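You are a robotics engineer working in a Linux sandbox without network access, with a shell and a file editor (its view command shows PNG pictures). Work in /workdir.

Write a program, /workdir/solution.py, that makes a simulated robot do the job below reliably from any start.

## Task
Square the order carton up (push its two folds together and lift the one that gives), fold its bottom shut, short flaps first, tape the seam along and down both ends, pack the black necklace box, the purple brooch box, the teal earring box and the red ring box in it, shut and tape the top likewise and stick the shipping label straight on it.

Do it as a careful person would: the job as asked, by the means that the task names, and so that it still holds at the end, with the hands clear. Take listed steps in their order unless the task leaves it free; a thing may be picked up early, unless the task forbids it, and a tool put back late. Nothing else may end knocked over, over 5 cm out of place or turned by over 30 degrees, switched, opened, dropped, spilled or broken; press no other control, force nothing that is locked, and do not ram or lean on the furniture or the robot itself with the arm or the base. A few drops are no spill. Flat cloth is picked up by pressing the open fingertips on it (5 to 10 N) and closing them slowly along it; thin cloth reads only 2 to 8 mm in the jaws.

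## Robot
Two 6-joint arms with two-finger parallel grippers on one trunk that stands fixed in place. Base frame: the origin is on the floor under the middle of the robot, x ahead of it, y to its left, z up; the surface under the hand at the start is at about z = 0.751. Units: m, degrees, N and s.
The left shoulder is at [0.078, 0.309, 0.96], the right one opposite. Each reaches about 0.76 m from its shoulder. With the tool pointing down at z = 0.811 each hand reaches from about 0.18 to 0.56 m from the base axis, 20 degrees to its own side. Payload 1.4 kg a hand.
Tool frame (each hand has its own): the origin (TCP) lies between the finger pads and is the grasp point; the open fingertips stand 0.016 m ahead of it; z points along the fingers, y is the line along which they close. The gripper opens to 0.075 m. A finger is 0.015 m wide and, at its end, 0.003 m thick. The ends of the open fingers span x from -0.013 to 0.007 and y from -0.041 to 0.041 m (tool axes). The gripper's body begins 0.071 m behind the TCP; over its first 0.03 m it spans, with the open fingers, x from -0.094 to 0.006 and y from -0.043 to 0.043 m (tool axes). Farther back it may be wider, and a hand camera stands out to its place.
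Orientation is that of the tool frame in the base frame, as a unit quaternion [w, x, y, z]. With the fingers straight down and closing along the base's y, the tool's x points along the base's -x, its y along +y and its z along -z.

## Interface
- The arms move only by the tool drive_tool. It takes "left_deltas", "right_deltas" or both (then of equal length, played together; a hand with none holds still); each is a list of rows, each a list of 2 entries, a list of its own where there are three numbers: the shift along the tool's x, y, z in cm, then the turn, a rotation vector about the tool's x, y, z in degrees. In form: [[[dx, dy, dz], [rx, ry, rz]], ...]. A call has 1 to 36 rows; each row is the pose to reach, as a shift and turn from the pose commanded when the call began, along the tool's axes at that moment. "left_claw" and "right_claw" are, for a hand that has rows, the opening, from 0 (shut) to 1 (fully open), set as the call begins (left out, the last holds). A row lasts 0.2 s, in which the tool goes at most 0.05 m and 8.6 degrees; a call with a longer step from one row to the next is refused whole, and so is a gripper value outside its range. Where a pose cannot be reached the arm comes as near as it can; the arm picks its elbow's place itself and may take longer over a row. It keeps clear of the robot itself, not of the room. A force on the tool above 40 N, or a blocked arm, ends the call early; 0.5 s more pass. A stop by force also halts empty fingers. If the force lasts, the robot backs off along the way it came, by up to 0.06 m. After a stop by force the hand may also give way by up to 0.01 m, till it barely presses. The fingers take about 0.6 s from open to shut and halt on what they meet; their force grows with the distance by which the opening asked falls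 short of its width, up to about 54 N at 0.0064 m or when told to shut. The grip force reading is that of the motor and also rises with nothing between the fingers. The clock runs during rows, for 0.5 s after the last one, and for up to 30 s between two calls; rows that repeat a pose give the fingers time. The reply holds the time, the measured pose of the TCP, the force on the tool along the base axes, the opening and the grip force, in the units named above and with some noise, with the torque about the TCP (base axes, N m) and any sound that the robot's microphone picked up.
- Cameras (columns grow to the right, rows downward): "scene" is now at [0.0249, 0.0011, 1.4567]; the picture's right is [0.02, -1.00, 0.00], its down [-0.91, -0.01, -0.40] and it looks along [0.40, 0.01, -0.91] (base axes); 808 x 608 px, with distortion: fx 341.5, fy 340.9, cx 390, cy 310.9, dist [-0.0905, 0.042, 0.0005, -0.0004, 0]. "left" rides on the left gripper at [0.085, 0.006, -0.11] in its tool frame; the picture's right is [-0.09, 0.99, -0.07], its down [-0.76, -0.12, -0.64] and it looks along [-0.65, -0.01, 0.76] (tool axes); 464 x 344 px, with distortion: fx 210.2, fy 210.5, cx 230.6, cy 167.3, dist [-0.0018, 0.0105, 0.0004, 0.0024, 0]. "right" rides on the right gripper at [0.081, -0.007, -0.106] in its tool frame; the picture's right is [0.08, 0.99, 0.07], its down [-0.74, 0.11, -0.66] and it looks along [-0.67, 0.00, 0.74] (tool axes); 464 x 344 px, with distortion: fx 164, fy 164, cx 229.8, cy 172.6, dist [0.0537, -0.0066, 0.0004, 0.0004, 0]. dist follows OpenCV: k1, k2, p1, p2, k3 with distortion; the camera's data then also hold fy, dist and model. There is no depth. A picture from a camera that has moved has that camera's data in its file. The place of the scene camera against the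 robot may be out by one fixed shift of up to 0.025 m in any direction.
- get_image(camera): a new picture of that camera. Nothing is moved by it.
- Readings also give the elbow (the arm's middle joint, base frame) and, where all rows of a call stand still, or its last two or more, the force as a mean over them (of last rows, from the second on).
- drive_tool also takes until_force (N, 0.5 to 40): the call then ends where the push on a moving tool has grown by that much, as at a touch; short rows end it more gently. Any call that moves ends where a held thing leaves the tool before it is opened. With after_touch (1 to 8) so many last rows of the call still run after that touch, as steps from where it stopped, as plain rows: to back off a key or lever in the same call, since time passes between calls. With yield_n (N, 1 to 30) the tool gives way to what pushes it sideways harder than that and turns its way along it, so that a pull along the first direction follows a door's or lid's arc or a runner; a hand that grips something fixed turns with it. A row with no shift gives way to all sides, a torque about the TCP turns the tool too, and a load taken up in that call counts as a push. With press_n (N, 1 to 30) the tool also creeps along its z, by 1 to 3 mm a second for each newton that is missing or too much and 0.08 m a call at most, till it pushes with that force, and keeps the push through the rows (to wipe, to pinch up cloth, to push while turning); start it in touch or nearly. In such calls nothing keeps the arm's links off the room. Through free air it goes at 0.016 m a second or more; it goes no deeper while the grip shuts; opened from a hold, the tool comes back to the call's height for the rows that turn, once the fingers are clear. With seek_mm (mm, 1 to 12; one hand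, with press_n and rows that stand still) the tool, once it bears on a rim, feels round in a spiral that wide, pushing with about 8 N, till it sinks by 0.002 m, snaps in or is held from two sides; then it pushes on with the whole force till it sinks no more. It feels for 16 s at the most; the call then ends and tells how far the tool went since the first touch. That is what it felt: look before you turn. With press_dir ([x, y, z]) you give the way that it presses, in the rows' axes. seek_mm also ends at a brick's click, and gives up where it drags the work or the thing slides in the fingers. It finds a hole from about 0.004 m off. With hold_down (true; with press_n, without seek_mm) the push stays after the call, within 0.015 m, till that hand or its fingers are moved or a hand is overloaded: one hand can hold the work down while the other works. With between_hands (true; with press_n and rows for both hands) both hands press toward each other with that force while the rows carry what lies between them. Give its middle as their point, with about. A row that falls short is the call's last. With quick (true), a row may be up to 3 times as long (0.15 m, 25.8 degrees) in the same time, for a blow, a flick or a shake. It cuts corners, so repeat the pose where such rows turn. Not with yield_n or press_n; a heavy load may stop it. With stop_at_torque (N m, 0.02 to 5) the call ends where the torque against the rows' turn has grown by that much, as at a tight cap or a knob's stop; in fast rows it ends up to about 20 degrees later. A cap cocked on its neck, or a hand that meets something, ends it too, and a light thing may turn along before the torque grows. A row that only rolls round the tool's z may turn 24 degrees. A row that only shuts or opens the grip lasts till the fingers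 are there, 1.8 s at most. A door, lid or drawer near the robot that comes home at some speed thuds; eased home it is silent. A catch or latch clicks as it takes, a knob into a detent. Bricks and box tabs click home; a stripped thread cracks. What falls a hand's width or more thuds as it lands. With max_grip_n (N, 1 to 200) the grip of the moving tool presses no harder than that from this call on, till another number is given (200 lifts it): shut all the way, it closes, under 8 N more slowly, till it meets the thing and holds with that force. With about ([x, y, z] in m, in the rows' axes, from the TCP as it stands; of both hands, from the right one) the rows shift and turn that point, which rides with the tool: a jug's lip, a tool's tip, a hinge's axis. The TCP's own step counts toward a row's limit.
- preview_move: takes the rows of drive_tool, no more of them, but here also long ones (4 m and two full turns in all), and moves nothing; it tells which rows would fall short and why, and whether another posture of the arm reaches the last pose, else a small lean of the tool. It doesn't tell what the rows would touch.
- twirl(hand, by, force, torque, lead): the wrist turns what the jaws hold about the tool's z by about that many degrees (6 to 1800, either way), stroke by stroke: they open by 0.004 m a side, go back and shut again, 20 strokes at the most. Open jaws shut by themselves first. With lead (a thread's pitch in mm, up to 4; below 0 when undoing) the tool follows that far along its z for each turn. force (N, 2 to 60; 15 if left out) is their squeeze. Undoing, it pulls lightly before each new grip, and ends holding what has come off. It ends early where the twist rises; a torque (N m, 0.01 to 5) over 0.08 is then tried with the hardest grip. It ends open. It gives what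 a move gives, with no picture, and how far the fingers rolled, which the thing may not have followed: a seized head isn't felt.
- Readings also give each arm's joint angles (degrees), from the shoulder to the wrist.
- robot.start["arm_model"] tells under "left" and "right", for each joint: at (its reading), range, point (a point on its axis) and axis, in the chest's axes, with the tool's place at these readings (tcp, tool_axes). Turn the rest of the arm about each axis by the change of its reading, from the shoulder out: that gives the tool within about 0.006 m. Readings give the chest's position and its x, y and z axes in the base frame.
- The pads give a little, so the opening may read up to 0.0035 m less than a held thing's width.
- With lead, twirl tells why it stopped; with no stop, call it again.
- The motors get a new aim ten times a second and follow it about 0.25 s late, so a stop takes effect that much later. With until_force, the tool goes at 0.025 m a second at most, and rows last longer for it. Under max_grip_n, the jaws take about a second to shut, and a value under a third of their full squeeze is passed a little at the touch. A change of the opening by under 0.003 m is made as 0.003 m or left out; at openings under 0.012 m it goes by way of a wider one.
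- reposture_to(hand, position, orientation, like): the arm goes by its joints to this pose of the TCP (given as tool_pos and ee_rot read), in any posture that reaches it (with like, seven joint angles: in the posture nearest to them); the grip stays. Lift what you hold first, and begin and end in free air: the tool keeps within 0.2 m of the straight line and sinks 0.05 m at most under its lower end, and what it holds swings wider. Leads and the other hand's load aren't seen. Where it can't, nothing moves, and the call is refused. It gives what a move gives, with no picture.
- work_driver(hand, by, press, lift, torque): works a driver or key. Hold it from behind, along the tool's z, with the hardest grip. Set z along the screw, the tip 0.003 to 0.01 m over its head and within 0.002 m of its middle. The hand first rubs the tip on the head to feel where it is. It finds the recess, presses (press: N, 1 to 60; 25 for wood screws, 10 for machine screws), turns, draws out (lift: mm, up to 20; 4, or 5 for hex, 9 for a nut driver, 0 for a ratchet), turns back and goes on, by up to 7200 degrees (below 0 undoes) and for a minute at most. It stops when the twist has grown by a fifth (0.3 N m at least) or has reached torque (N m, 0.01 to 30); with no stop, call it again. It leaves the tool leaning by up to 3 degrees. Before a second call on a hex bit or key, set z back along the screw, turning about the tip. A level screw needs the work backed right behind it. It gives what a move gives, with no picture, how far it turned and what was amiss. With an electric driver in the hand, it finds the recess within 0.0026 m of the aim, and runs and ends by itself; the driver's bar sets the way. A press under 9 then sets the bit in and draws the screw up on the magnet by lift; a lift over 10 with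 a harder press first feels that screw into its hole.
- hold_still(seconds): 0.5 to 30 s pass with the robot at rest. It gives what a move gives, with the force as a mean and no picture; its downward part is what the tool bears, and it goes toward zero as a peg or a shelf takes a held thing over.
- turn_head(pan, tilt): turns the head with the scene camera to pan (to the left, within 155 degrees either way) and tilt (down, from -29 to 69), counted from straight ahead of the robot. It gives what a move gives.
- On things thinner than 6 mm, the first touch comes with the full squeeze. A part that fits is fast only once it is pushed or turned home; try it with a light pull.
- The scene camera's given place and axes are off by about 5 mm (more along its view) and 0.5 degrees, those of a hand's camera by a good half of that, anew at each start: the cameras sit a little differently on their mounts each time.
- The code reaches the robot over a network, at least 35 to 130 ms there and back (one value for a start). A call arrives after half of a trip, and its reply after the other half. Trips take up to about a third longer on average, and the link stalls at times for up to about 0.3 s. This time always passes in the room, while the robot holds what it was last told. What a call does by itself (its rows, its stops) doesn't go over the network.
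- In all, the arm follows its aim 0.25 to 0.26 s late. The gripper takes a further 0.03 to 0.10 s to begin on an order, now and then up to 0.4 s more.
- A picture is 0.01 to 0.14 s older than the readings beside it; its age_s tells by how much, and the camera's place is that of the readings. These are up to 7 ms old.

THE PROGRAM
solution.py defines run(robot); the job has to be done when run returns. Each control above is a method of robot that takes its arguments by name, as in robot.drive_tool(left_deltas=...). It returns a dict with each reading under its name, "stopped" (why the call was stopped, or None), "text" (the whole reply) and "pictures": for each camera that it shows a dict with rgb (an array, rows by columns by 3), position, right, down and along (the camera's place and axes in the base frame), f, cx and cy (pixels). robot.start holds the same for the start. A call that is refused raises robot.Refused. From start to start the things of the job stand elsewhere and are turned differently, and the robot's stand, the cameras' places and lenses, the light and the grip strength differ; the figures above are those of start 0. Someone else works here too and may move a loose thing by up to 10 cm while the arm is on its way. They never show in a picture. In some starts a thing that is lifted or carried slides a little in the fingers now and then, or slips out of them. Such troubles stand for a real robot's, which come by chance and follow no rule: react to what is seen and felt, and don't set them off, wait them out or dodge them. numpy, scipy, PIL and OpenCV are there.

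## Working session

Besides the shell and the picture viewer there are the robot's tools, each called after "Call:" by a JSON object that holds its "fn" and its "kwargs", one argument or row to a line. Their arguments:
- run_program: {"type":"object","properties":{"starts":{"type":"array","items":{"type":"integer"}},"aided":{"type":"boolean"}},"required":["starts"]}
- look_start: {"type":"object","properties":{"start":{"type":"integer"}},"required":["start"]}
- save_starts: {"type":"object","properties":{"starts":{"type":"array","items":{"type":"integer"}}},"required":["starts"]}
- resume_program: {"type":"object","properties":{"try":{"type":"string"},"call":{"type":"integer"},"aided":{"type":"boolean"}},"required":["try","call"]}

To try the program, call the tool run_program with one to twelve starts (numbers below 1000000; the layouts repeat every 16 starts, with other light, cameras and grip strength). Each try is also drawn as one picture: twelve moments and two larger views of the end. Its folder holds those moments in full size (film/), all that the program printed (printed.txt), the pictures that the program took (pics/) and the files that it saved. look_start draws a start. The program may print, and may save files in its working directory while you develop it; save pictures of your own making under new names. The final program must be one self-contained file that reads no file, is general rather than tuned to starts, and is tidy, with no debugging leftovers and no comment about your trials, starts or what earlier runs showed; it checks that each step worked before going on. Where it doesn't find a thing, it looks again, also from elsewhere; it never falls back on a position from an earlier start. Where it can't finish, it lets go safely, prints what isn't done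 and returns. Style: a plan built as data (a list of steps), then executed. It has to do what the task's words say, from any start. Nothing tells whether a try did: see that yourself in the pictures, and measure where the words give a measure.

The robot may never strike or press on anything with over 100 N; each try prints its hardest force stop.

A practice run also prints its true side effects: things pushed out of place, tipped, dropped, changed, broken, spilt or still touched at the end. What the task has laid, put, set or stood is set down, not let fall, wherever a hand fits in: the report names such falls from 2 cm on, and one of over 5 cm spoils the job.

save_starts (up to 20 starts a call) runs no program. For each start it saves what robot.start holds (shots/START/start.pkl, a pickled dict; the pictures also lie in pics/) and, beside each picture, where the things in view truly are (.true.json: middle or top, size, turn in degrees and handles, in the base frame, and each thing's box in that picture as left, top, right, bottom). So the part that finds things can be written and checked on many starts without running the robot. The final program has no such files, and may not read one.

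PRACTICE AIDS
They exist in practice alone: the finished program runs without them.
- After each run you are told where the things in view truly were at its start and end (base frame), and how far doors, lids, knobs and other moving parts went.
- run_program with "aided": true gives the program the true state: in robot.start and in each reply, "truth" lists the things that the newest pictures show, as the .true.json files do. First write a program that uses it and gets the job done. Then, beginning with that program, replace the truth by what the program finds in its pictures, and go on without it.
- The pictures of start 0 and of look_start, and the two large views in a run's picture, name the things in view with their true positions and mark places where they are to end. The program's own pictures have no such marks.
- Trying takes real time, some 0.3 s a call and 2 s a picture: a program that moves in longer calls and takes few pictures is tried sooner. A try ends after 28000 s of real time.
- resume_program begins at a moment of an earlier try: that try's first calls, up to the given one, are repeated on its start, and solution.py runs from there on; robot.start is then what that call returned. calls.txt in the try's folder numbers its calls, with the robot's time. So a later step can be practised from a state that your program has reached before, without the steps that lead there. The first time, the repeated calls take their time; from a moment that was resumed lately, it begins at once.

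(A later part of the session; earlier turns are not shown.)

Call:
{"fn": "run_program", "kwargs": {
  "starts": [4034,4001,4051,4173],
  "aided": true
}}

```text
start 4034: the program ran to its end; ended at 394 s after 229 calls; force stops 0; side effects: none; picture: runs/131_start4034/film.png
truly, at the start (base frame, m): order carton middle [0.402, -0.263, 0.756], turned -14.0 degrees; black necklace box middle [0.342, 0.07, 0.769], turned -110.0 degrees; order carton inside top [0.392, -0.304, 0.83], turned -14.0 degrees; purple brooch box middle [0.332, -0.028, 0.771], turned 73.0 degrees; teal earring box middle [0.425, -0.071, 0.77], turned -86.0 degrees; red ring box middle [0.472, 0.055, 0.775], turned -76.0 degrees; shipping label middle [0.575, -0.05, 0.83], turned -101.0 degrees; order carton left bottom flap middle [0.351, -0.333, 0.762], turned to 0.0 degrees (shut 90.0, open 0.0); order carton left wall middle [0.37, -0.255, 0.762], turned to 2.0 degrees (shut 90.0, open 0.0); order carton front bottom flap middle [0.382, -0.344, 0.756], turned to 0.0 degrees (shut 90.0, open 0.0); order carton left top flap middle [0.389, -0.176, 0.762], turned to 0.0 degrees (shut 90.0, open 0.0); order carton front top flap middle [0.422, -0.181, 0.756], turned to 0.0 degrees (shut 90.0, open 0.0); flower brooch middle [0.556, 0.351, 0.76], turned 176.0 degrees; bead bracelet middle [0.583, 0.449, 0.761]; order slip middle [0.557, 0.23, 0.755], turned -62.0 degrees; order carton back bottom flap middle [0.522, -0.379, 0.765], turned to 0.0 degrees (shut 90.0, open 0.0)
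truly, at the end (base frame, m): order carton middle [0.359, -0.244, 0.875], turned -48.0 degrees; black necklace box middle [0.342, 0.07, 0.769], turned -110.0 degrees; order carton inside top [0.415, -0.194, 0.918], turned -48.0 degrees; purple brooch box middle [0.369, 0.201, 0.771], turned 90.0 degrees; teal earring box middle [0.358, 0.293, 0.77], turned -90.0 degrees; red ring box middle [0.472, 0.055, 0.775], turned -76.0 degrees; shipping label middle [0.575, -0.05, 0.83], turned -101.0 degrees; red tape gun middle [0.428, -0.607, 0.784], turned 15.0 degrees; order carton front bottom flap middle [0.387, -0.219, 0.923], turned to 90.3 degrees (shut 90.0, open 0.0); order carton right bottom flap middle [0.463, -0.247, 0.919], turned to 90.4 degrees (shut 90.0, open 0.0); order carton right wall middle [0.487, -0.275, 0.875], turned to 88.6 degrees (shut 90.0, open 0.0); flower brooch middle [0.556, 0.351, 0.76], turned 176.0 degrees; order carton front top flap middle [0.36, -0.243, 0.791], turned to 1.2 degrees (shut 90.0, open 0.0); bead bracelet middle [0.583, 0.449, 0.761]; order carton left bottom flap middle [0.369, -0.144, 0.919], turned to 90.3 degrees (shut 90.0, open 0.0); order carton right top flap middle [0.486, -0.275, 0.795], turned to 1.1 degrees (shut 90.0, open 0.0)
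truly, parts that move: order carton left bottom flap turns from 90 (shut) to 0 (open) degrees: 0 at the start, -0.2 to 164 on the way, 90.3 at the end; order carton left wall turns from 90 (shut) to 0 (open) degrees: 2 at the start, 2 to 135 on the way, 88.6 at the end; order carton front bottom flap turns from 90 (shut) to 0 (open) degrees: 0 at the start, -5.7 to 90.4 on the way, 90.3 at the end; order carton left top flap turns from 90 (shut) to 0 (open) degrees: 0 at the start, -1 to 0 on the way, -1 at the end; order carton front top flap turns from 90 (shut) to 0 (open) degrees: 0 at the start, 0 to 2.4 on the way, 1.2 at the end; order carton back bottom flap turns from 90 (shut) to 0 (open) degrees: 0 at the start, -21.5 to 90.4 on the way, 90.3 at the end; order carton back top flap turns from 90 (shut) to 0 (open) degrees: 0 at the start, -1.8 to 6.4 on the way, 0.4 at the end; order carton back wall turns from 90 (shut) to 0 (open) degrees: 178 at the start, 45 to 178 on the way, 91.4 at the end
The order is packed, taped and labelled.

start 4001: the program ran to its end; ended at 427 s after 238 calls; force stops 0; side effects: none; picture: runs/131_start4001/film.png
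truly, at the start (base frame, m): order carton middle [0.395, -0.194, 0.748], turned -89.0 degrees; black necklace box middle [0.345, 0.16, 0.76], turned -179.0 degrees; order carton inside top [0.353, -0.194, 0.822], turned -89.0 degrees; purple brooch box middle [0.308, 0.044, 0.762], turned -125.0 degrees; teal earring box middle [0.43, 0.061, 0.761], turned -117.0 degrees; red ring box middle [0.457, 0.141, 0.766], turned -132.0 degrees; shipping label middle [0.533, 0.03, 0.822], turned -90.0 degrees; order carton left bottom flap middle [0.314, -0.162, 0.754], turned to 0.0 degrees (shut 90.0, open 0.0); order carton front bottom flap middle [0.311, -0.195, 0.748], turned to 0.0 degrees (shut 90.0, open 0.0); order carton left wall middle [0.395, -0.161, 0.754], turned to 2.0 degrees (shut 90.0, open 0.0); order carton back bottom flap middle [0.313, -0.34, 0.756], turned to 0.0 degrees (shut 90.0, open 0.0); order carton back wall middle [0.397, -0.339, 0.756], turned to 178.0 degrees (shut 90.0, open 0.0); order carton left top flap middle [0.475, -0.16, 0.754], turned to 0.0 degrees (shut 90.0, open 0.0); order carton front top flap middle [0.479, -0.193, 0.748], turned to 0.0 degrees (shut 90.0, open 0.0); order carton back top flap middle [0.481, -0.337, 0.756], turned to 0.0 degrees (shut 90.0, open 0.0); flower brooch middle [0.569, 0.436, 0.751], turned 174.0 degrees
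truly, at the end (base frame, m): order carton middle [0.357, -0.243, 0.867], turned -48.0 degrees; black necklace box middle [0.345, 0.16, 0.76], turned -179.0 degrees; order carton inside top [0.412, -0.193, 0.909], turned -48.0 degrees; purple brooch box middle [0.308, 0.044, 0.762], turned -125.0 degrees; teal earring box middle [0.43, 0.061, 0.761], turned -117.0 degrees; red ring box middle [0.457, 0.141, 0.766], turned -132.0 degrees; shipping label middle [0.533, 0.03, 0.822], turned -90.0 degrees; red tape gun middle [0.448, -0.512, 0.775], turned 24.0 degrees; order carton front bottom flap middle [0.384, -0.218, 0.914], turned to 90.3 degrees (shut 90.0, open 0.0); order carton right bottom flap middle [0.462, -0.246, 0.911], turned to 90.0 degrees (shut 90.0, open 0.0); order carton right wall middle [0.486, -0.274, 0.867], turned to 87.3 degrees (shut 90.0, open 0.0); flower brooch middle [0.569, 0.436, 0.751], turned 174.0 degrees; order carton front top flap middle [0.358, -0.242, 0.783], turned to 1.7 degrees (shut 90.0, open 0.0); order slip middle [0.569, 0.321, 0.747], turned -91.0 degrees; order carton left bottom flap middle [0.366, -0.145, 0.911], turned to 90.0 degrees (shut 90.0, open 0.0); order carton back bottom flap middle [0.444, -0.173, 0.914], turned to 90.3 degrees (shut 90.0, open 0.0)
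truly, parts that move: order carton left bottom flap turns from 90 (shut) to 0 (open) degrees: 0 at the start, -3 to 163.7 on the way, 90 at the end; order carton front bottom flap turns from 90 (shut) to 0 (open) degrees: 0 at the start, -2.9 to 90.4 on the way, 90.3 at the end; order carton left wall turns from 90 (shut) to 0 (open) degrees: 2 at the start, 2 to 135 on the way, 87.3 at the end; order carton back bottom flap turns from 90 (shut) to 0 (open) degrees: 0 at the start, -22.8 to 90.3 on the way, 90.3 at the end; order carton back wall turns from 90 (shut) to 0 (open) degrees: 178 at the start, 45 to 178 on the way, 92.7 at the end; order carton left top flap turns from 90 (shut) to 0 (open) degrees: 0 at the start, -0.6 to 2 on the way, -0.6 at the end; order carton front top flap turns from 90 (shut) to 0 (open) degrees: 0 at the start, -0.4 to 2.9 on the way, 1.7 at the end; order carton back top flap turns from 90 (shut) to 0 (open) degrees: 0 at the start, -1.5 to 0.7 on the way, 0.1 at the end
STOP 202.8 cut short for the test 
The order is packed, taped and labelled.

start 4051: the program ran to its end; ended at 337 s after 210 calls; force stops 0; side effects: none; picture: runs/131_start4051/film.png
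truly, at the start (base frame, m): order carton middle [0.466, -0.129, 0.746], turned -87.0 degrees; black necklace box middle [0.392, 0.201, 0.759], turned -120.0 degrees; order carton inside top [0.424, -0.131, 0.82], turned -87.0 degrees; purple brooch box middle [0.351, 0.082, 0.761], turned -90.0 degrees; teal earring box middle [0.457, 0.096, 0.76], turned -101.0 degrees; red ring box middle [0.498, 0.204, 0.765], turned -83.0 degrees; shipping label middle [0.595, 0.101, 0.82], turned -95.0 degrees; order carton left bottom flap middle [0.384, -0.101, 0.752], turned to 0.0 degrees (shut 90.0, open 0.0); order carton front bottom flap middle [0.382, -0.133, 0.746], turned to 0.0 degrees (shut 90.0, open 0.0); order carton left wall middle [0.465, -0.097, 0.752], turned to 2.0 degrees (shut 90.0, open 0.0); order carton back bottom flap middle [0.389, -0.278, 0.755], turned to 0.0 degrees (shut 90.0, open 0.0); order carton back wall middle [0.473, -0.274, 0.755], turned to 178.0 degrees (shut 90.0, open 0.0); order carton left top flap middle [0.545, -0.093, 0.752], turned to 0.0 degrees (shut 90.0, open 0.0); order carton front top flap middle [0.55, -0.126, 0.746], turned to 0.0 degrees (shut 90.0, open 0.0); label feeder middle [0.621, 0.099, 0.782], turned -95.0 degrees; order carton back top flap middle [0.557, -0.27, 0.755], turned to 0.0 degrees (shut 90.0, open 0.0)
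truly, at the end (base frame, m): order carton middle [0.359, -0.245, 0.865], turned -48.0 degrees; black necklace box middle [0.392, 0.201, 0.759], turned -120.0 degrees; order carton inside top [0.414, -0.195, 0.908], turned -48.0 degrees; purple brooch box middle [0.351, 0.082, 0.761], turned -90.0 degrees; teal earring box middle [0.457, 0.096, 0.76], turned -101.0 degrees; red ring box middle [0.498, 0.204, 0.765], turned -83.0 degrees; shipping label middle [0.595, 0.101, 0.82], turned -95.0 degrees; order carton front bottom flap middle [0.386, -0.22, 0.913], turned to 90.3 degrees (shut 90.0, open 0.0); order carton right bottom flap middle [0.464, -0.248, 0.909], turned to 90.1 degrees (shut 90.0, open 0.0); order carton right wall middle [0.487, -0.276, 0.865], turned to 87.6 degrees (shut 90.0, open 0.0); order carton front top flap middle [0.359, -0.244, 0.781], turned to 1.0 degrees (shut 90.0, open 0.0); order slip middle [0.595, 0.382, 0.745], turned -68.0 degrees; flower brooch middle [0.588, 0.503, 0.75], turned -180.0 degrees; order carton left bottom flap middle [0.368, -0.147, 0.909], turned to 90.1 degrees (shut 90.0, open 0.0); order carton back bottom flap middle [0.445, -0.174, 0.913], turned to 90.3 degrees (shut 90.0, open 0.0); red tape gun middle [0.552, -0.457, 0.774], turned 36.0 degrees
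truly, parts that move: order carton left bottom flap turns from 90 (shut) to 0 (open) degrees: 0 at the start, -0.5 to 164.7 on the way, 90.1 at the end; order carton front bottom flap turns from 90 (shut) to 0 (open) degrees: 0 at the start, -1.8 to 90.4 on the way, 90.3 at the end; order carton left wall turns from 90 (shut) to 0 (open) degrees: 2 at the start, 2 to 135 on the way, 87.6 at the end; order carton back bottom flap turns from 90 (shut) to 0 (open) degrees: 0 at the start, -7.5 to 90.3 on the way, 90.3 at the end; order carton back wall turns from 90 (shut) to 0 (open) degrees: 178 at the start, 45 to 178 on the way, 92.4 at the end; order carton left top flap turns from 90 (shut) to 0 (open) degrees: 0 at the start, -0.3 to 0 on the way, -0.3 at the end; order carton front top flap turns from 90 (shut) to 0 (open) degrees: 0 at the start, -0.7 to 1.7 on the way, 1 at the end; order carton back top flap turns from 90 (shut) to 0 (open) degrees: 0 at the start, -0.4 to 1.6 on the way, 0.7 at the end
STOP 118.0 cut short for the test 
The order is packed, taped and labelled.

start 4173: the program ran to its end; ended at 340 s after 205 calls; force stops 0; side effects: none; picture: runs/131_start4173/film.png
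truly, at the start (base frame, m): order carton middle [0.472, -0.062, 0.75], turned -109.0 degrees; black necklace box middle [0.342, 0.292, 0.762], turned 154.0 degrees; order carton inside top [0.433, -0.049, 0.824], turned -109.0 degrees; purple brooch box middle [0.351, 0.146, 0.764], turned -119.0 degrees; teal earring box middle [0.481, 0.152, 0.763], turned -81.0 degrees; red ring box middle [0.465, 0.256, 0.768], turned -65.0 degrees; shipping label middle [0.593, 0.178, 0.824], turned -82.0 degrees; order carton back bottom flap middle [0.347, -0.173, 0.758], turned to 0.0 degrees (shut 90.0, open 0.0); order carton front bottom flap middle [0.393, -0.036, 0.75], turned to 0.0 degrees (shut 90.0, open 0.0); order carton back wall middle [0.426, -0.2, 0.758], turned to 178.0 degrees (shut 90.0, open 0.0); order carton left bottom flap middle [0.406, -0.006, 0.756], turned to 0.0 degrees (shut 90.0, open 0.0); order carton left wall middle [0.483, -0.032, 0.756], turned to 2.0 degrees (shut 90.0, open 0.0); order carton back top flap middle [0.506, -0.227, 0.758], turned to 0.0 degrees (shut 90.0, open 0.0); order carton front top flap middle [0.552, -0.089, 0.75], turned to 0.0 degrees (shut 90.0, open 0.0); order carton left top flap middle [0.559, -0.057, 0.756], turned to 0.0 degrees (shut 90.0, open 0.0); flower brooch middle [0.537, 0.578, 0.753], turned -173.0 degrees
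truly, at the end (base frame, m): order carton middle [0.381, -0.24, 0.869], turned -48.0 degrees; black necklace box middle [0.342, 0.292, 0.762], turned 154.0 degrees; order carton inside top [0.436, -0.191, 0.911], turned -48.0 degrees; purple brooch box middle [0.351, 0.146, 0.764], turned -119.0 degrees; teal earring box middle [0.481, 0.152, 0.763], turned -81.0 degrees; red ring box middle [0.465, 0.256, 0.768], turned -65.0 degrees; shipping label middle [0.593, 0.178, 0.824], turned -82.0 degrees; order carton front bottom flap middle [0.408, -0.216, 0.916], turned to 90.3 degrees (shut 90.0, open 0.0); order carton right bottom flap middle [0.486, -0.244, 0.913], turned to 90.0 degrees (shut 90.0, open 0.0); order slip middle [0.563, 0.462, 0.749], turned -134.0 degrees; order carton right wall middle [0.509, -0.273, 0.869], turned to 87.3 degrees (shut 90.0, open 0.0); order carton front top flap middle [0.382, -0.239, 0.785], turned to 1.6 degrees (shut 90.0, open 0.0); flower brooch middle [0.537, 0.578, 0.753], turned -173.0 degrees; order carton left bottom flap middle [0.391, -0.142, 0.913], turned to 90.0 degrees (shut 90.0, open 0.0); order carton back bottom flap middle [0.468, -0.171, 0.916], turned to 90.3 degrees (shut 90.0, open 0.0); order carton right top flap middle [0.509, -0.272, 0.788], turned to 1.1 degrees (shut 90.0, open 0.0)
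truly, parts that move: order carton back bottom flap turns from 90 (shut) to 0 (open) degrees: 0 at the start, -6.4 to 90.3 on the way, 90.3 at the end; order carton front bottom flap turns from 90 (shut) to 0 (open) degrees: 0 at the start, -1.2 to 90.4 on the way, 90.3 at the end; order carton back wall turns from 90 (shut) to 0 (open) degrees: 178 at the start, 45 to 178 on the way, 92.7 at the end; order carton left bottom flap turns from 90 (shut) to 0 (open) degrees: 0 at the start, -2.3 to 165.4 on the way, 90 at the end; order carton left wall turns from 90 (shut) to 0 (open) degrees: 2 at the start, 2 to 135 on the way, 87.3 at the end; order carton back top flap turns from 90 (shut) to 0 (open) degrees: 0 at the start, -0.4 to 1.7 on the way, 0.5 at the end; order carton front top flap turns from 90 (shut) to 0 (open) degrees: 0 at the start, 0 to 2.7 on the way, 1.6 at the end; order carton left top flap turns from 90 (shut) to 0 (open) degrees: 0 at the start, 0 to 0 on the way, -0 at the end
STOP 116.4 cut short for the test 
The order is packed, taped and labelled.
```

```bash
cd /workdir && cp dev/final_130.txt solution.py && echo "solution.py = final_130"
```

```text
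solution.py = final_130
```

```bash
cd /workdir; cmp solution.py dev/final_130.txt && echo clean; ls runs | grep -c -E "start5[01][0-9][0-9]$"
```

```text
clean
0
```

Call:
{"fn": "run_program", "kwargs": {
  "starts": [5008,5010,5026,5041,5060,5077,5095,5113,5130,5147,5164,5183]
}}

```text
start 5008: the program ran to its end; ended at 906 s after 514 calls; force stops 0; side effects: none; picture: runs/132_start5008/film.png
truly, at the start (base frame, m): order carton middle [0.407, -0.197, 0.753], turned -122.0 degrees; black necklace box middle [0.35, 0.165, 0.765], turned 89.0 degrees; order carton inside top [0.371, -0.175, 0.827], turned -122.0 degrees; purple brooch box middle [0.334, 0.034, 0.767], turned 172.0 degrees; teal earring box middle [0.469, 0.064, 0.766], turned -102.0 degrees; red ring box middle [0.47, 0.169, 0.771], turned -96.0 degrees; shipping label middle [0.589, 0.061, 0.826], turned -97.0 degrees; order carton front bottom flap middle [0.335, -0.153, 0.753], turned to 0.0 degrees (shut 90.0, open 0.0); order carton left bottom flap middle [0.355, -0.127, 0.759], turned to 0.0 degrees (shut 90.0, open 0.0); order carton back bottom flap middle [0.259, -0.276, 0.761], turned to 0.0 degrees (shut 90.0, open 0.0); order carton left wall middle [0.424, -0.169, 0.759], turned to 2.0 degrees (shut 90.0, open 0.0); order carton back wall middle [0.331, -0.321, 0.761], turned to 178.0 degrees (shut 90.0, open 0.0); order carton front top flap middle [0.479, -0.241, 0.753], turned to 0.0 degrees (shut 90.0, open 0.0); order carton left top flap middle [0.493, -0.212, 0.759], turned to 0.0 degrees (shut 90.0, open 0.0); order carton back top flap middle [0.403, -0.365, 0.761], turned to 0.0 degrees (shut 90.0, open 0.0); red tape gun middle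 [0.433, -0.507, 0.78], turned 7.0 degrees
truly, at the end (base frame, m): order carton middle [0.402, -0.268, 0.8], turned 134.0 degrees; order carton inside top [0.456, -0.217, 0.758], turned 134.0 degrees; red ring box middle [0.49, -0.272, 0.777], turned 133.0 degrees; shipping label middle [0.439, -0.239, 0.849], turned -137.0 degrees; red tape gun middle [0.44, -0.512, 0.78], turned 23.0 degrees; order carton front top flap middle [0.429, -0.243, 0.847], turned to 90.3 degrees (shut 90.0, open 0.0); order carton left top flap middle [0.5, -0.267, 0.844], turned to 90.0 degrees (shut 90.0, open 0.0); order slip middle [0.59, 0.346, 0.752], turned -51.0 degrees; flower brooch middle [0.607, 0.462, 0.756], turned 173.0 degrees; order carton left wall middle [0.527, -0.292, 0.8], turned to 87.3 degrees (shut 90.0, open 0.0); order carton right top flap middle [0.406, -0.163, 0.844], turned to 90.0 degrees (shut 90.0, open 0.0); bracelet sleeve middle [0.523, -0.737, 0.757], turned -97.0 degrees; order carton back top flap middle [0.478, -0.187, 0.847], turned to 90.3 degrees (shut 90.0, open 0.0); bead bracelet middle [0.639, 0.559, 0.757]; order carton right wall middle [0.38, -0.138, 0.8], turned to 87.3 degrees (shut 90.0, open 0.0)
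truly, parts that move: order carton front bottom flap turns from 90 (shut) to 0 (open) degrees: 0 at the start, -1.9 to 90.4 on the way, 90.1 at the end; order carton left bottom flap turns from 90 (shut) to 0 (open) degrees: 0 at the start, 0 to 162.1 on the way, 89.9 at the end; order carton back bottom flap turns from 90 (shut) to 0 (open) degrees: 0 at the start, -9.3 to 90.3 on the way, 90 at the end; order carton left wall turns from 90 (shut) to 0 (open) degrees: 2 at the start, 2 to 135 on the way, 87.3 at the end; order carton back wall turns from 90 (shut) to 0 (open) degrees: 178 at the start, 85.2 to 178 on the way, 92.7 at the end; order carton front top flap turns from 90 (shut) to 0 (open) degrees: 0 at the start, -1.1 to 90.4 on the way, 90.3 at the end; order carton left top flap turns from 90 (shut) to 0 (open) degrees: 0 at the start, 0 to 128.5 on the way, 90 at the end; order carton back top flap turns from 90 (shut) to 0 (open) degrees: 0 at the start, -3.5 to 90.3 on the way, 90.3 at the end
The order is packed, taped and labelled.

start 5010: the program ran to its end; ended at 593 s after 341 calls; force stops 0; side effects: none; picture: runs/132_start5010/film.png
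truly, at the start (base frame, m): order carton middle [0.402, -0.263, 0.756], turned -14.0 degrees; black necklace box middle [0.342, 0.07, 0.769], turned -110.0 degrees; order carton inside top [0.392, -0.304, 0.83], turned -14.0 degrees; purple brooch box middle [0.332, -0.029, 0.771], turned 73.0 degrees; teal earring box middle [0.425, -0.071, 0.77], turned -86.0 degrees; red ring box middle [0.472, 0.055, 0.775], turned -76.0 degrees; shipping label middle [0.575, -0.05, 0.83], turned -101.0 degrees; order carton left bottom flap middle [0.351, -0.333, 0.762], turned to 0.0 degrees (shut 90.0, open 0.0); order carton left wall middle [0.37, -0.255, 0.762], turned to 2.0 degrees (shut 90.0, open 0.0); order carton front bottom flap middle [0.381, -0.345, 0.756], turned to 0.0 degrees (shut 90.0, open 0.0); order carton left top flap middle [0.389, -0.177, 0.762], turned to 0.0 degrees (shut 90.0, open 0.0); order carton front top flap middle [0.422, -0.181, 0.756], turned to 0.0 degrees (shut 90.0, open 0.0); flower brooch middle [0.557, 0.351, 0.76], turned 176.0 degrees; bead bracelet middle [0.583, 0.449, 0.761]; order slip middle [0.557, 0.229, 0.755], turned -62.0 degrees; order carton back bottom flap middle [0.522, -0.379, 0.765], turned to 0.0 degrees (shut 90.0, open 0.0)
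truly, at the end (base frame, m): order carton middle [0.355, -0.298, 0.875], turned -28.0 degrees; black necklace box middle [0.342, 0.07, 0.769], turned -110.0 degrees; order carton inside top [0.39, -0.233, 0.918], turned -28.0 degrees; purple brooch box middle [0.37, 0.204, 0.771], turned 90.0 degrees; teal earring box middle [0.364, 0.292, 0.77], turned -89.0 degrees; red ring box middle [0.472, 0.055, 0.775], turned -76.0 degrees; shipping label middle [0.575, -0.05, 0.83], turned -101.0 degrees; order carton front bottom flap middle [0.356, -0.296, 0.96], turned to 3.7 degrees (shut 90.0, open 0.0); red tape gun middle [0.427, -0.609, 0.784], turned 11.0 degrees; order carton front top flap middle [0.356, -0.297, 0.791], turned to 1.7 degrees (shut 90.0, open 0.0); order carton right bottom flap middle [0.454, -0.266, 0.921], turned to 87.2 degrees (shut 90.0, open 0.0); order carton left bottom flap middle [0.329, -0.201, 0.929], turned to 74.3 degrees (shut 90.0, open 0.0); order carton right wall middle [0.486, -0.284, 0.875], turned to 88.2 degrees (shut 90.0, open 0.0); order carton left wall middle [0.298, -0.184, 0.875], turned to 88.2 degrees (shut 90.0, open 0.0); flower brooch middle [0.557, 0.351, 0.76], turned 176.0 degrees; bead bracelet middle [0.583, 0.449, 0.761]
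truly, parts that move: order carton left bottom flap turns from 90 (shut) to 0 (open) degrees: 0 at the start, -0.2 to 141.7 on the way, 74.3 at the end; order carton left wall turns from 90 (shut) to 0 (open) degrees: 2 at the start, 2 to 135 on the way, 88.2 at the end; order carton front bottom flap turns from 90 (shut) to 0 (open) degrees: 0 at the start, -1.1 to 15.6 on the way, 3.7 at the end; order carton left top flap turns from 90 (shut) to 0 (open) degrees: 0 at the start, -0.6 to 0 on the way, -0.3 at the end; order carton front top flap turns from 90 (shut) to 0 (open) degrees: 0 at the start, 0 to 3.6 on the way, 1.7 at the end; order carton back bottom flap turns from 90 (shut) to 0 (open) degrees: 0 at the start, -24.4 to 19.6 on the way, 5.4 at the end; order carton back top flap turns from 90 (shut) to 0 (open) degrees: 0 at the start, -5.7 to 1.6 on the way, -1.1 at the end; order carton back wall turns from 90 (shut) to 0 (open) degrees: 178 at the start, 45 to 178 on the way, 91.8 at the end
Given up, because a long flap has jammed. Not done: shut and tape its bottom; turn it over; pack the black necklace box; pack the purple brooch box; pack the teal earring box; pack the red ring box; shut and tape its top; stick the shipping label on it; leave the tape gun as it lay.

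start 5026: the program ran to its end; ended at 1018 s after 556 calls; force stops 0; side effects: none; picture: runs/132_start5026/film.png
truly, at the start (base frame, m): order carton middle [0.402, -0.263, 0.756], turned -14.0 degrees; black necklace box middle [0.342, 0.07, 0.769], turned -110.0 degrees; order carton inside top [0.392, -0.304, 0.83], turned -14.0 degrees; purple brooch box middle [0.332, -0.028, 0.771], turned 73.0 degrees; teal earring box middle [0.425, -0.071, 0.77], turned -86.0 degrees; red ring box middle [0.472, 0.055, 0.775], turned -76.0 degrees; shipping label middle [0.575, -0.05, 0.83], turned -101.0 degrees; order carton left wall middle [0.37, -0.255, 0.762], turned to 2.0 degrees (shut 90.0, open 0.0); order carton left bottom flap middle [0.351, -0.333, 0.762], turned to 0.0 degrees (shut 90.0, open 0.0); order carton left top flap middle [0.389, -0.176, 0.762], turned to 0.0 degrees (shut 90.0, open 0.0); order carton front bottom flap middle [0.382, -0.344, 0.756], turned to 0.0 degrees (shut 90.0, open 0.0); order carton front top flap middle [0.422, -0.181, 0.756], turned to 0.0 degrees (shut 90.0, open 0.0); order carton back wall middle [0.542, -0.297, 0.765], turned to 178.0 degrees (shut 90.0, open 0.0); order carton back bottom flap middle [0.522, -0.379, 0.765], turned to 0.0 degrees (shut 90.0, open 0.0); flower brooch middle [0.556, 0.351, 0.76], turned 176.0 degrees; order carton back top flap middle [0.563, -0.216, 0.765], turned to 0.0 degrees (shut 90.0, open 0.0)
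truly, at the end (base frame, m): order carton middle [0.404, -0.268, 0.804], turned 134.0 degrees; order carton inside top [0.458, -0.217, 0.762], turned 134.0 degrees; red ring box middle [0.485, -0.273, 0.781], turned -46.0 degrees; shipping label middle [0.445, -0.238, 0.853], turned -136.0 degrees; red tape gun middle [0.427, -0.602, 0.784], turned 16.0 degrees; order carton front top flap middle [0.431, -0.243, 0.851], turned to 90.3 degrees (shut 90.0, open 0.0); flower brooch middle [0.556, 0.351, 0.76], turned 176.0 degrees; bead bracelet middle [0.583, 0.449, 0.761]; order carton left top flap middle [0.504, -0.266, 0.848], turned to 90.0 degrees (shut 90.0, open 0.0); order slip middle [0.557, 0.23, 0.755], turned -62.0 degrees; order carton left wall middle [0.53, -0.292, 0.804], turned to 88.0 degrees (shut 90.0, open 0.0); order carton right top flap middle [0.408, -0.164, 0.848], turned to 90.0 degrees (shut 90.0, open 0.0); order carton back top flap middle [0.481, -0.187, 0.851], turned to 90.3 degrees (shut 90.0, open 0.0); order carton right wall middle [0.382, -0.138, 0.804], turned to 88.0 degrees (shut 90.0, open 0.0); gift box lid middle [0.686, 0.338, 0.782], turned 179.0 degrees
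truly, parts that move: order carton left wall turns from 90 (shut) to 0 (open) degrees: 2 at the start, 2 to 135 on the way, 88 at the end; order carton left bottom flap turns from 90 (shut) to 0 (open) degrees: 0 at the start, -0.4 to 166.1 on the way, 89.9 at the end; order carton left top flap turns from 90 (shut) to 0 (open) degrees: 0 at the start, 0 to 127.8 on the way, 90 at the end; order carton front bottom flap turns from 90 (shut) to 0 (open) degrees: 0 at the start, -1.2 to 90.4 on the way, 90.1 at the end; order carton front top flap turns from 90 (shut) to 0 (open) degrees: 0 at the start, -1.3 to 90.3 on the way, 90.3 at the end; order carton back wall turns from 90 (shut) to 0 (open) degrees: 178 at the start, 45 to 178 on the way, 92 at the end; order carton back bottom flap turns from 90 (shut) to 0 (open) degrees: 0 at the start, -10.7 to 90.3 on the way, 90.1 at the end; order carton back top flap turns from 90 (shut) to 0 (open) degrees: 0 at the start, -1.7 to 90.3 on the way, 90.3 at the end
The order is packed, taped and labelled.

start 5041: the program ran to its end; ended at 1095 s after 587 calls; force stops 0; side effects: none; picture: runs/132_start5041/film.png
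truly, at the start (base frame, m): order carton middle [0.395, -0.194, 0.748], turned -89.0 degrees; black necklace box middle [0.345, 0.16, 0.76], turned -179.0 degrees; order carton inside top [0.353, -0.194, 0.822], turned -89.0 degrees; purple brooch box middle [0.308, 0.044, 0.762], turned -125.0 degrees; teal earring box middle [0.43, 0.061, 0.761], turned -117.0 degrees; red ring box middle [0.457, 0.141, 0.766], turned -132.0 degrees; shipping label middle [0.533, 0.03, 0.822], turned -90.0 degrees; order carton front bottom flap middle [0.311, -0.195, 0.748], turned to 0.0 degrees (shut 90.0, open 0.0); order carton left bottom flap middle [0.314, -0.162, 0.754], turned to 0.0 degrees (shut 90.0, open 0.0); order carton left wall middle [0.395, -0.161, 0.754], turned to 2.0 degrees (shut 90.0, open 0.0); order carton back bottom flap middle [0.313, -0.34, 0.756], turned to 0.0 degrees (shut 90.0, open 0.0); order carton back wall middle [0.397, -0.339, 0.756], turned to 178.0 degrees (shut 90.0, open 0.0); order carton front top flap middle [0.479, -0.193, 0.748], turned to 0.0 degrees (shut 90.0, open 0.0); order carton left top flap middle [0.475, -0.16, 0.754], turned to 0.0 degrees (shut 90.0, open 0.0); order carton back top flap middle [0.481, -0.337, 0.756], turned to 0.0 degrees (shut 90.0, open 0.0); red tape gun middle [0.447, -0.514, 0.775], turned 19.0 degrees
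truly, at the end (base frame, m): order carton middle [0.421, -0.266, 0.795], turned 141.0 degrees; red ring box middle [0.505, -0.265, 0.773], turned 51.0 degrees; shipping label middle [0.455, -0.232, 0.844], turned -130.0 degrees; red tape gun middle [0.448, -0.51, 0.775], turned 24.0 degrees; flower brooch middle [0.569, 0.436, 0.751], turned 174.0 degrees; order carton front top flap middle [0.444, -0.238, 0.843], turned to 90.3 degrees (shut 90.0, open 0.0); order slip middle [0.569, 0.321, 0.747], turned -91.0 degrees; bead bracelet middle [0.599, 0.534, 0.753]; order carton left top flap middle [0.518, -0.252, 0.839], turned to 90.0 degrees (shut 90.0, open 0.0); order carton right top flap middle [0.411, -0.162, 0.839], turned to 90.0 degrees (shut 90.0, open 0.0); order carton left wall middle [0.548, -0.273, 0.795], turned to 87.4 degrees (shut 90.0, open 0.0); order carton back top flap middle [0.485, -0.176, 0.843], turned to 90.3 degrees (shut 90.0, open 0.0); bracelet sleeve middle [0.506, -0.763, 0.752], turned -96.0 degrees; order carton right wall middle [0.381, -0.14, 0.795], turned to 87.4 degrees (shut 90.0, open 0.0); gift box lid middle [0.698, 0.419, 0.773], turned 177.0 degrees
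truly, parts that move: order carton front bottom flap turns from 90 (shut) to 0 (open) degrees: 0 at the start, -8.4 to 90.4 on the way, 90 at the end; order carton left bottom flap turns from 90 (shut) to 0 (open) degrees: 0 at the start, 0 to 165.1 on the way, 89.8 at the end; order carton left wall turns from 90 (shut) to 0 (open) degrees: 2 at the start, 2 to 135 on the way, 87.4 at the end; order carton back bottom flap turns from 90 (shut) to 0 (open) degrees: 0 at the start, -11 to 90.3 on the way, 90 at the end; order carton back wall turns from 90 (shut) to 0 (open) degrees: 178 at the start, 82.4 to 178 on the way, 92.6 at the end; order carton front top flap turns from 90 (shut) to 0 (open) degrees: 0 at the start, -0.9 to 90.4 on the way, 90.3 at the end; order carton left top flap turns from 90 (shut) to 0 (open) degrees: 0 at the start, -0.6 to 128.6 on the way, 90 at the end; order carton back top flap turns from 90 (shut) to 0 (open) degrees: 0 at the start, -3 to 90.3 on the way, 90.3 at the end
The order is packed, taped and labelled.

start 5060: the program ran to its end; ended at 913 s after 496 calls; force stops 0; side effects: none; picture: runs/132_start5060/film.png
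truly, at the start (base frame, m): order carton middle [0.477, -0.191, 0.746], turned -85.0 degrees; black necklace box middle [0.321, 0.123, 0.758], turned 115.0 degrees; order carton inside top [0.435, -0.195, 0.82], turned -85.0 degrees; purple brooch box middle [0.253, 0.003, 0.76], turned 168.0 degrees; teal earring box middle [0.393, 0.051, 0.759], turned -87.0 degrees; red ring box middle [0.445, 0.149, 0.764], turned -36.0 degrees; shipping label middle [0.531, 0.06, 0.82], turned -84.0 degrees; order carton left bottom flap middle [0.393, -0.166, 0.752], turned to 0.0 degrees (shut 90.0, open 0.0); order carton front bottom flap middle [0.393, -0.199, 0.746], turned to 0.0 degrees (shut 90.0, open 0.0); flower brooch middle [0.46, 0.455, 0.749], turned -174.0 degrees; order carton back bottom flap middle [0.407, -0.343, 0.754], turned to 0.0 degrees (shut 90.0, open 0.0); order carton left wall middle [0.474, -0.159, 0.752], turned to 2.0 degrees (shut 90.0, open 0.0); order slip middle [0.482, 0.333, 0.745], turned -69.0 degrees; order carton back wall middle [0.491, -0.335, 0.754], turned to 178.0 degrees (shut 90.0, open 0.0); bead bracelet middle [0.469, 0.557, 0.751]; order carton left top flap middle [0.554, -0.151, 0.752], turned to 0.0 degrees (shut 90.0, open 0.0)
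truly, at the end (base frame, m): order carton middle [0.404, -0.266, 0.793], turned 134.0 degrees; order carton inside top [0.457, -0.215, 0.751], turned 134.0 degrees; red ring box middle [0.493, -0.273, 0.771], turned 132.0 degrees; shipping label middle [0.434, -0.231, 0.842], turned -136.0 degrees; flower brooch middle [0.46, 0.455, 0.749], turned -174.0 degrees; order slip middle [0.482, 0.333, 0.745], turned -69.0 degrees; bead bracelet middle [0.469, 0.557, 0.751]; red tape gun middle [0.496, -0.516, 0.773], turned 30.0 degrees; gift box lid middle [0.589, 0.464, 0.771], turned -171.0 degrees; order carton front top flap middle [0.43, -0.241, 0.841], turned to 90.3 degrees (shut 90.0, open 0.0); gift box middle [0.589, 0.464, 0.759], turned -171.0 degrees; order carton left top flap middle [0.502, -0.265, 0.837], turned to 90.0 degrees (shut 90.0, open 0.0); hang tag middle [0.603, 0.34, 0.745], turned -79.0 degrees; paid stamp middle [0.607, 0.581, 0.78], turned -84.0 degrees; order carton left wall middle [0.529, -0.29, 0.793], turned to 87.5 degrees (shut 90.0, open 0.0); eyelet press lever middle [0.739, 0.455, 0.999], turned to -0.0 degrees (shut 0.0, open 50.0)
truly, parts that move: order carton left bottom flap turns from 90 (shut) to 0 (open) degrees: 0 at the start, -0.4 to 164.3 on the way, 89.9 at the end; order carton front bottom flap turns from 90 (shut) to 0 (open) degrees: 0 at the start, -5.5 to 90.4 on the way, 90 at the end; order carton back bottom flap turns from 90 (shut) to 0 (open) degrees: 0 at the start, -6.8 to 90.3 on the way, 90 at the end; order carton left wall turns from 90 (shut) to 0 (open) degrees: 2 at the start, 2 to 135 on the way, 87.5 at the end; order carton back wall turns from 90 (shut) to 0 (open) degrees: 178 at the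 start, 45 to 178 on the way, 92.5 at the end; order carton left top flap turns from 90 (shut) to 0 (open) degrees: 0 at the start, -0.1 to 128.5 on the way, 90 at the end; order carton front top flap turns from 90 (shut) to 0 (open) degrees: 0 at the start, -1.5 to 90.4 on the way, 90.3 at the end; eyelet press lever turns from 0 (shut) to 50 (open) degrees: -0 at the start, -0 to -0 on the way, -0 at the end
The order is packed, taped and labelled.

start 5077: the program ran to its end; ended at 936 s after 534 calls; force stops 0; side effects: none; picture: runs/132_start5077/film.png
truly, at the start (base frame, m): order carton middle [0.475, -0.264, 0.758], turned -75.0 degrees; black necklace box middle [0.454, 0.093, 0.771], turned 178.0 degrees; order carton inside top [0.435, -0.275, 0.832], turned -75.0 degrees; purple brooch box middle [0.391, -0.053, 0.773], turned -123.0 degrees; teal earring box middle [0.516, -0.046, 0.772], turned -81.0 degrees; red ring box middle [0.558, 0.049, 0.777], turned -83.0 degrees; shipping label middle [0.644, -0.043, 0.832], turned -112.0 degrees; order carton left bottom flap middle [0.389, -0.253, 0.764], turned to 0.0 degrees (shut 90.0, open 0.0); order carton front bottom flap middle [0.394, -0.286, 0.758], turned to 0.0 degrees (shut 90.0, open 0.0); order carton left wall middle [0.467, -0.232, 0.764], turned to 2.0 degrees (shut 90.0, open 0.0); order carton left top flap middle [0.545, -0.211, 0.764], turned to 0.0 degrees (shut 90.0, open 0.0); order carton back bottom flap middle [0.432, -0.426, 0.767], turned to 0.0 degrees (shut 90.0, open 0.0); order carton front top flap middle [0.557, -0.242, 0.758], turned to 0.0 degrees (shut 90.0, open 0.0); order carton back wall middle [0.513, -0.404, 0.767], turned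 to 178.0 degrees (shut 90.0, open 0.0); order carton back top flap middle [0.594, -0.382, 0.767], turned to 0.0 degrees (shut 90.0, open 0.0); flower brooch middle [0.652, 0.35, 0.761], turned 176.0 degrees
truly, at the end (base frame, m): order carton middle [0.404, -0.266, 0.805], turned 133.0 degrees; red ring box middle [0.491, -0.271, 0.783], turned 133.0 degrees; shipping label middle [0.438, -0.231, 0.854], turned -137.0 degrees; order carton front top flap middle [0.431, -0.24, 0.853], turned to 90.3 degrees (shut 90.0, open 0.0); red tape gun middle [0.519, -0.599, 0.786], turned 24.0 degrees; order carton left top flap middle [0.503, -0.264, 0.85], turned to 90.0 degrees (shut 90.0, open 0.0); order carton left wall middle [0.529, -0.29, 0.805], turned to 87.3 degrees (shut 90.0, open 0.0); order carton right top flap middle [0.409, -0.161, 0.85], turned to 90.0 degrees (shut 90.0, open 0.0); order carton back top flap middle [0.481, -0.184, 0.853], turned to 90.3 degrees (shut 90.0, open 0.0); flower brooch middle [0.652, 0.35, 0.761], turned 176.0 degrees; bead bracelet middle [0.678, 0.449, 0.763]; order carton right wall middle [0.382, -0.135, 0.805], turned to 87.3 degrees (shut 90.0, open 0.0)
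truly, parts that move: order carton left bottom flap turns from 90 (shut) to 0 (open) degrees: 0 at the start, -0.8 to 164.1 on the way, 89.8 at the end; order carton front bottom flap turns from 90 (shut) to 0 (open) degrees: 0 at the start, -1 to 90.4 on the way, 90.1 at the end; order carton left wall turns from 90 (shut) to 0 (open) degrees: 2 at the start, 2 to 135 on the way, 87.3 at the end; order carton left top flap turns from 90 (shut) to 0 (open) degrees: 0 at the start, 0 to 128.5 on the way, 90 at the end; order carton back bottom flap turns from 90 (shut) to 0 (open) degrees: 0 at the start, -6.3 to 90.3 on the way, 90.1 at the end; order carton front top flap turns from 90 (shut) to 0 (open) degrees: 0 at the start, -1.1 to 90.3 on the way, 90.3 at the end; order carton back wall turns from 90 (shut) to 0 (open) degrees: 178 at the start, 45 to 178 on the way, 92.7 at the end; order carton back top flap turns from 90 (shut) to 0 (open) degrees: 0 at the start, -2.6 to 90.3 on the way, 90.3 at the end
The order is packed, taped and labelled.

start 5095: the program ran to its end; ended at 306 s after 171 calls; force stops 0; side effects: none; picture: runs/132_start5095/film.png
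truly, at the start (base frame, m): order carton middle [0.462, -0.236, 0.755], turned -105.0 degrees; black necklace box middle [0.317, 0.195, 0.767], turned -85.0 degrees; order carton inside top [0.421, -0.225, 0.829], turned -105.0 degrees; purple brooch box middle [0.315, 0.069, 0.769], turned -83.0 degrees; teal earring box middle [0.455, 0.046, 0.768], turned -87.0 degrees; red ring box middle [0.437, 0.135, 0.773], turned -79.0 degrees; shipping label middle [0.57, 0.08, 0.829], turned -85.0 degrees; order carton left bottom flap middle [0.392, -0.183, 0.761], turned to 0.0 degrees (shut 90.0, open 0.0); order carton front bottom flap middle [0.381, -0.214, 0.755], turned to 0.0 degrees (shut 90.0, open 0.0); order carton left wall middle [0.47, -0.204, 0.761], turned to 2.0 degrees (shut 90.0, open 0.0); order carton back bottom flap middle [0.342, -0.353, 0.763], turned to 0.0 degrees (shut 90.0, open 0.0); order carton back wall middle [0.423, -0.376, 0.763], turned to 178.0 degrees (shut 90.0, open 0.0); order carton left top flap middle [0.548, -0.226, 0.761], turned to 0.0 degrees (shut 90.0, open 0.0); order carton front top flap middle [0.543, -0.258, 0.755], turned to 0.0 degrees (shut 90.0, open 0.0); flower brooch middle [0.506, 0.476, 0.758], turned -175.0 degrees; order carton back top flap middle [0.504, -0.398, 0.763], turned to 0.0 degrees (shut 90.0, open 0.0)
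truly, at the end (base frame, m): order carton middle [0.315, -0.189, 0.874], turned -56.0 degrees; black necklace box middle [0.317, 0.195, 0.767], turned -85.0 degrees; order carton inside top [0.376, -0.147, 0.916], turned -56.0 degrees; purple brooch box middle [0.315, 0.069, 0.769], turned -83.0 degrees; teal earring box middle [0.455, 0.046, 0.768], turned -87.0 degrees; red ring box middle [0.437, 0.135, 0.773], turned -79.0 degrees; shipping label middle [0.57, 0.08, 0.829], turned -85.0 degrees; order carton right bottom flap middle [0.446, -0.29, 0.955], turned to -0.0 degrees (shut 90.0, open 0.0); order carton right wall middle [0.447, -0.29, 0.874], turned to 44.5 degrees (shut 90.0, open 0.0); flower brooch middle [0.506, 0.476, 0.758], turned -175.0 degrees; order carton front bottom flap middle [0.315, -0.189, 0.958], turned to 0.1 degrees (shut 90.0, open 0.0); order slip middle [0.523, 0.356, 0.754], turned -37.0 degrees; bead bracelet middle [0.517, 0.577, 0.759]; order carton back bottom flap middle [0.459, -0.215, 0.958], turned to 0.8 degrees (shut 90.0, open 0.0); order carton right top flap middle [0.447, -0.289, 0.793], turned to 1.3 degrees (shut 90.0, open 0.0); order carton back wall middle [0.46, -0.215, 0.874], turned to 135.5 degrees (shut 90.0, open 0.0)
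truly, parts that move: order carton left bottom flap turns from 90 (shut) to 0 (open) degrees: 0 at the start, 0 to 0 on the way, 0 at the end; order carton front bottom flap turns from 90 (shut) to 0 (open) degrees: 0 at the start, 0 to 0.2 on the way, 0.1 at the end; order carton left wall turns from 90 (shut) to 0 (open) degrees: 2 at the start, 2 to 88.9 on the way, 44.5 at the end; order carton back bottom flap turns from 90 (shut) to 0 (open) degrees: 0 at the start, -6.6 to 0.8 on the way, 0.8 at the end; order carton back wall turns from 90 (shut) to 0 (open) degrees: 178 at the start, 91.1 to 178 on the way, 135.5 at the end; order carton left top flap turns from 90 (shut) to 0 (open) degrees: 0 at the start, -0.2 to 0 on the way, -0.2 at the end; order carton front top flap turns from 90 (shut) to 0 (open) degrees: 0 at the start, 0 to 1.5 on the way, 1 at the end; order carton back top flap turns from 90 (shut) to 0 (open) degrees: 0 at the start, -0.6 to 0 on the way, -0.5 at the end
Given up, because the carton has been moved. Not done: square the carton up; shut and tape its bottom; turn it over; pack the black necklace box; pack the purple brooch box; pack the teal earring box; pack the red ring box; shut and tape its top; stick the shipping label on it; leave the tape gun as it lay.

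start 5113: the program ran to its end; ended at 926 s after 543 calls; force stops 0; side effects: none; picture: runs/132_start5113/film.png
truly, at the start (base frame, m): order carton middle [0.489, -0.088, 0.746], turned -124.0 degrees; black necklace box middle [0.378, 0.259, 0.759], turned -107.0 degrees; order carton inside top [0.454, -0.065, 0.82], turned -124.0 degrees; purple brooch box middle [0.32, 0.173, 0.761], turned -134.0 degrees; teal earring box middle [0.445, 0.169, 0.76], turned -94.0 degrees; red ring box middle [0.499, 0.29, 0.765], turned -102.0 degrees; shipping label middle [0.582, 0.181, 0.82], turned -88.0 degrees; order carton back bottom flap middle [0.339, -0.162, 0.755], turned to 0.0 degrees (shut 90.0, open 0.0); order carton front bottom flap middle [0.419, -0.041, 0.746], turned to 0.0 degrees (shut 90.0, open 0.0); order carton left bottom flap middle [0.44, -0.016, 0.752], turned to 0.0 degrees (shut 90.0, open 0.0); order carton back wall middle [0.409, -0.209, 0.755], turned to 178.0 degrees (shut 90.0, open 0.0); flower brooch middle [0.577, 0.583, 0.749], turned -180.0 degrees; order carton left wall middle [0.507, -0.061, 0.752], turned to 2.0 degrees (shut 90.0, open 0.0); order slip middle [0.583, 0.473, 0.745], turned -90.0 degrees; order carton back top flap middle [0.479, -0.255, 0.755], turned to 0.0 degrees (shut 90.0, open 0.0); bead bracelet middle [0.597, 0.684, 0.751]
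truly, at the end (base frame, m): order carton middle [0.38, -0.27, 0.794], turned 135.0 degrees; red ring box middle [0.471, -0.277, 0.771], turned 138.0 degrees; shipping label middle [0.42, -0.236, 0.843], turned -135.0 degrees; order carton front top flap middle [0.407, -0.244, 0.841], turned to 90.3 degrees (shut 90.0, open 0.0); order slip middle [0.583, 0.473, 0.745], turned -90.0 degrees; order carton left top flap middle [0.48, -0.267, 0.838], turned to 90.0 degrees (shut 90.0, open 0.0); order carton left wall middle [0.507, -0.292, 0.794], turned to 88.1 degrees (shut 90.0, open 0.0); flower brooch middle [0.577, 0.583, 0.749], turned -180.0 degrees; order carton right top flap middle [0.383, -0.166, 0.838], turned to 90.0 degrees (shut 90.0, open 0.0); order carton back top flap middle [0.457, -0.188, 0.841], turned to 90.3 degrees (shut 90.0, open 0.0); red tape gun middle [0.557, -0.392, 0.774], turned 44.0 degrees; label feeder middle [0.607, 0.182, 0.782], turned -88.0 degrees; order carton right wall middle [0.357, -0.14, 0.794], turned to 88.1 degrees (shut 90.0, open 0.0)
truly, parts that move: order carton back bottom flap turns from 90 (shut) to 0 (open) degrees: 0 at the start, -4.9 to 90.3 on the way, 90.1 at the end; order carton front bottom flap turns from 90 (shut) to 0 (open) degrees: 0 at the start, -1.5 to 90.4 on the way, 90.1 at the end; order carton left bottom flap turns from 90 (shut) to 0 (open) degrees: 0 at the start, 0 to 164.6 on the way, 89.9 at the end; order carton back wall turns from 90 (shut) to 0 (open) degrees: 178 at the start, 45 to 178 on the way, 91.9 at the end; order carton left wall turns from 90 (shut) to 0 (open) degrees: 2 at the start, 2 to 135 on the way, 88.1 at the end; order carton back top flap turns from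 90 (shut) to 0 (open) degrees: 0 at the start, -3.7 to 90.3 on the way, 90.3 at the end; order carton left top flap turns from 90 (shut) to 0 (open) degrees: 0 at the start, 0 to 128.6 on the way, 90 at the end; order carton front top flap turns from 90 (shut) to 0 (open) degrees: 0 at the start, -0.4 to 90.3 on the way, 90.3 at the end
The order is packed, taped and labelled.

start 5130: the program ran to its end; ended at 885 s after 511 calls; force stops 0; side effects: none; picture: runs/132_start5130/film.png
truly, at the start (base frame, m): order carton middle [0.531, -0.232, 0.758], turned -111.0 degrees; black necklace box middle [0.4, 0.118, 0.77], turned 75.0 degrees; order carton inside top [0.492, -0.217, 0.832], turned -111.0 degrees; purple brooch box middle [0.342, -0.016, 0.772], turned 149.0 degrees; teal earring box middle [0.52, -0.013, 0.771], turned -88.0 degrees; red ring box middle [0.525, 0.102, 0.776], turned -51.0 degrees; shipping label middle [0.628, -0.027, 0.831], turned -96.0 degrees; order carton back bottom flap middle [0.399, -0.336, 0.766], turned to 0.0 degrees (shut 90.0, open 0.0); order carton front bottom flap middle [0.452, -0.201, 0.758], turned to 0.0 degrees (shut 90.0, open 0.0); order carton left bottom flap middle [0.468, -0.172, 0.764], turned to 0.0 degrees (shut 90.0, open 0.0); order carton back wall middle [0.478, -0.367, 0.766], turned to 178.0 degrees (shut 90.0, open 0.0); order carton left wall middle [0.543, -0.202, 0.764], turned to 2.0 degrees (shut 90.0, open 0.0); order carton back top flap middle [0.556, -0.398, 0.766], turned to 0.0 degrees (shut 90.0, open 0.0); order carton front top flap middle [0.609, -0.263, 0.758], turned to 0.0 degrees (shut 90.0, open 0.0); order carton left top flap middle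 [0.618, -0.231, 0.764], turned to 0.0 degrees (shut 90.0, open 0.0); flower brooch middle [0.639, 0.374, 0.761], turned 174.0 degrees
truly, at the end (base frame, m): order carton middle [0.406, -0.267, 0.805], turned 133.0 degrees; red ring box middle [0.493, -0.277, 0.782], turned 44.0 degrees; shipping label middle [0.44, -0.233, 0.854], turned -136.0 degrees; order carton front top flap middle [0.433, -0.241, 0.852], turned to 90.3 degrees (shut 90.0, open 0.0); red tape gun middle [0.497, -0.56, 0.785], turned -3.0 degrees; order carton left top flap middle [0.505, -0.266, 0.849], turned to 90.0 degrees (shut 90.0, open 0.0); order carton left wall middle [0.531, -0.291, 0.805], turned to 87.3 degrees (shut 90.0, open 0.0); order carton right top flap middle [0.411, -0.162, 0.849], turned to 90.0 degrees (shut 90.0, open 0.0); flower brooch middle [0.639, 0.374, 0.761], turned 174.0 degrees; order carton back top flap middle [0.483, -0.186, 0.852], turned to 90.3 degrees (shut 90.0, open 0.0); bead bracelet middle [0.669, 0.471, 0.762]; order carton right wall middle [0.385, -0.136, 0.805], turned to 87.3 degrees (shut 90.0, open 0.0); order slip middle [0.635, 0.254, 0.756], turned -50.0 degrees
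truly, parts that move: order carton back bottom flap turns from 90 (shut) to 0 (open) degrees: 0 at the start, -10.4 to 90.3 on the way, 90 at the end; order carton front bottom flap turns from 90 (shut) to 0 (open) degrees: 0 at the start, -6.5 to 90.3 on the way, 90.1 at the end; order carton left bottom flap turns from 90 (shut) to 0 (open) degrees: 0 at the start, -0.2 to 163.7 on the way, 89.8 at the end; order carton back wall turns from 90 (shut) to 0 (open) degrees: 178 at the start, 45 to 178 on the way, 92.7 at the end; order carton left wall turns from 90 (shut) to 0 (open) degrees: 2 at the start, 2 to 135 on the way, 87.3 at the end; order carton back top flap turns from 90 (shut) to 0 (open) degrees: 0 at the start, -3.1 to 90.3 on the way, 90.3 at the end; order carton front top flap turns from 90 (shut) to 0 (open) degrees: 0 at the start, -0.7 to 90.3 on the way, 90.3 at the end; order carton left top flap turns from 90 (shut) to 0 (open) degrees: 0 at the start, 0 to 128.5 on the way, 90 at the end
The order is packed, taped and labelled.

start 5147: the program ran to its end; ended at 877 s after 505 calls; force stops 0; side effects: none; picture: runs/132_start5147/film.png
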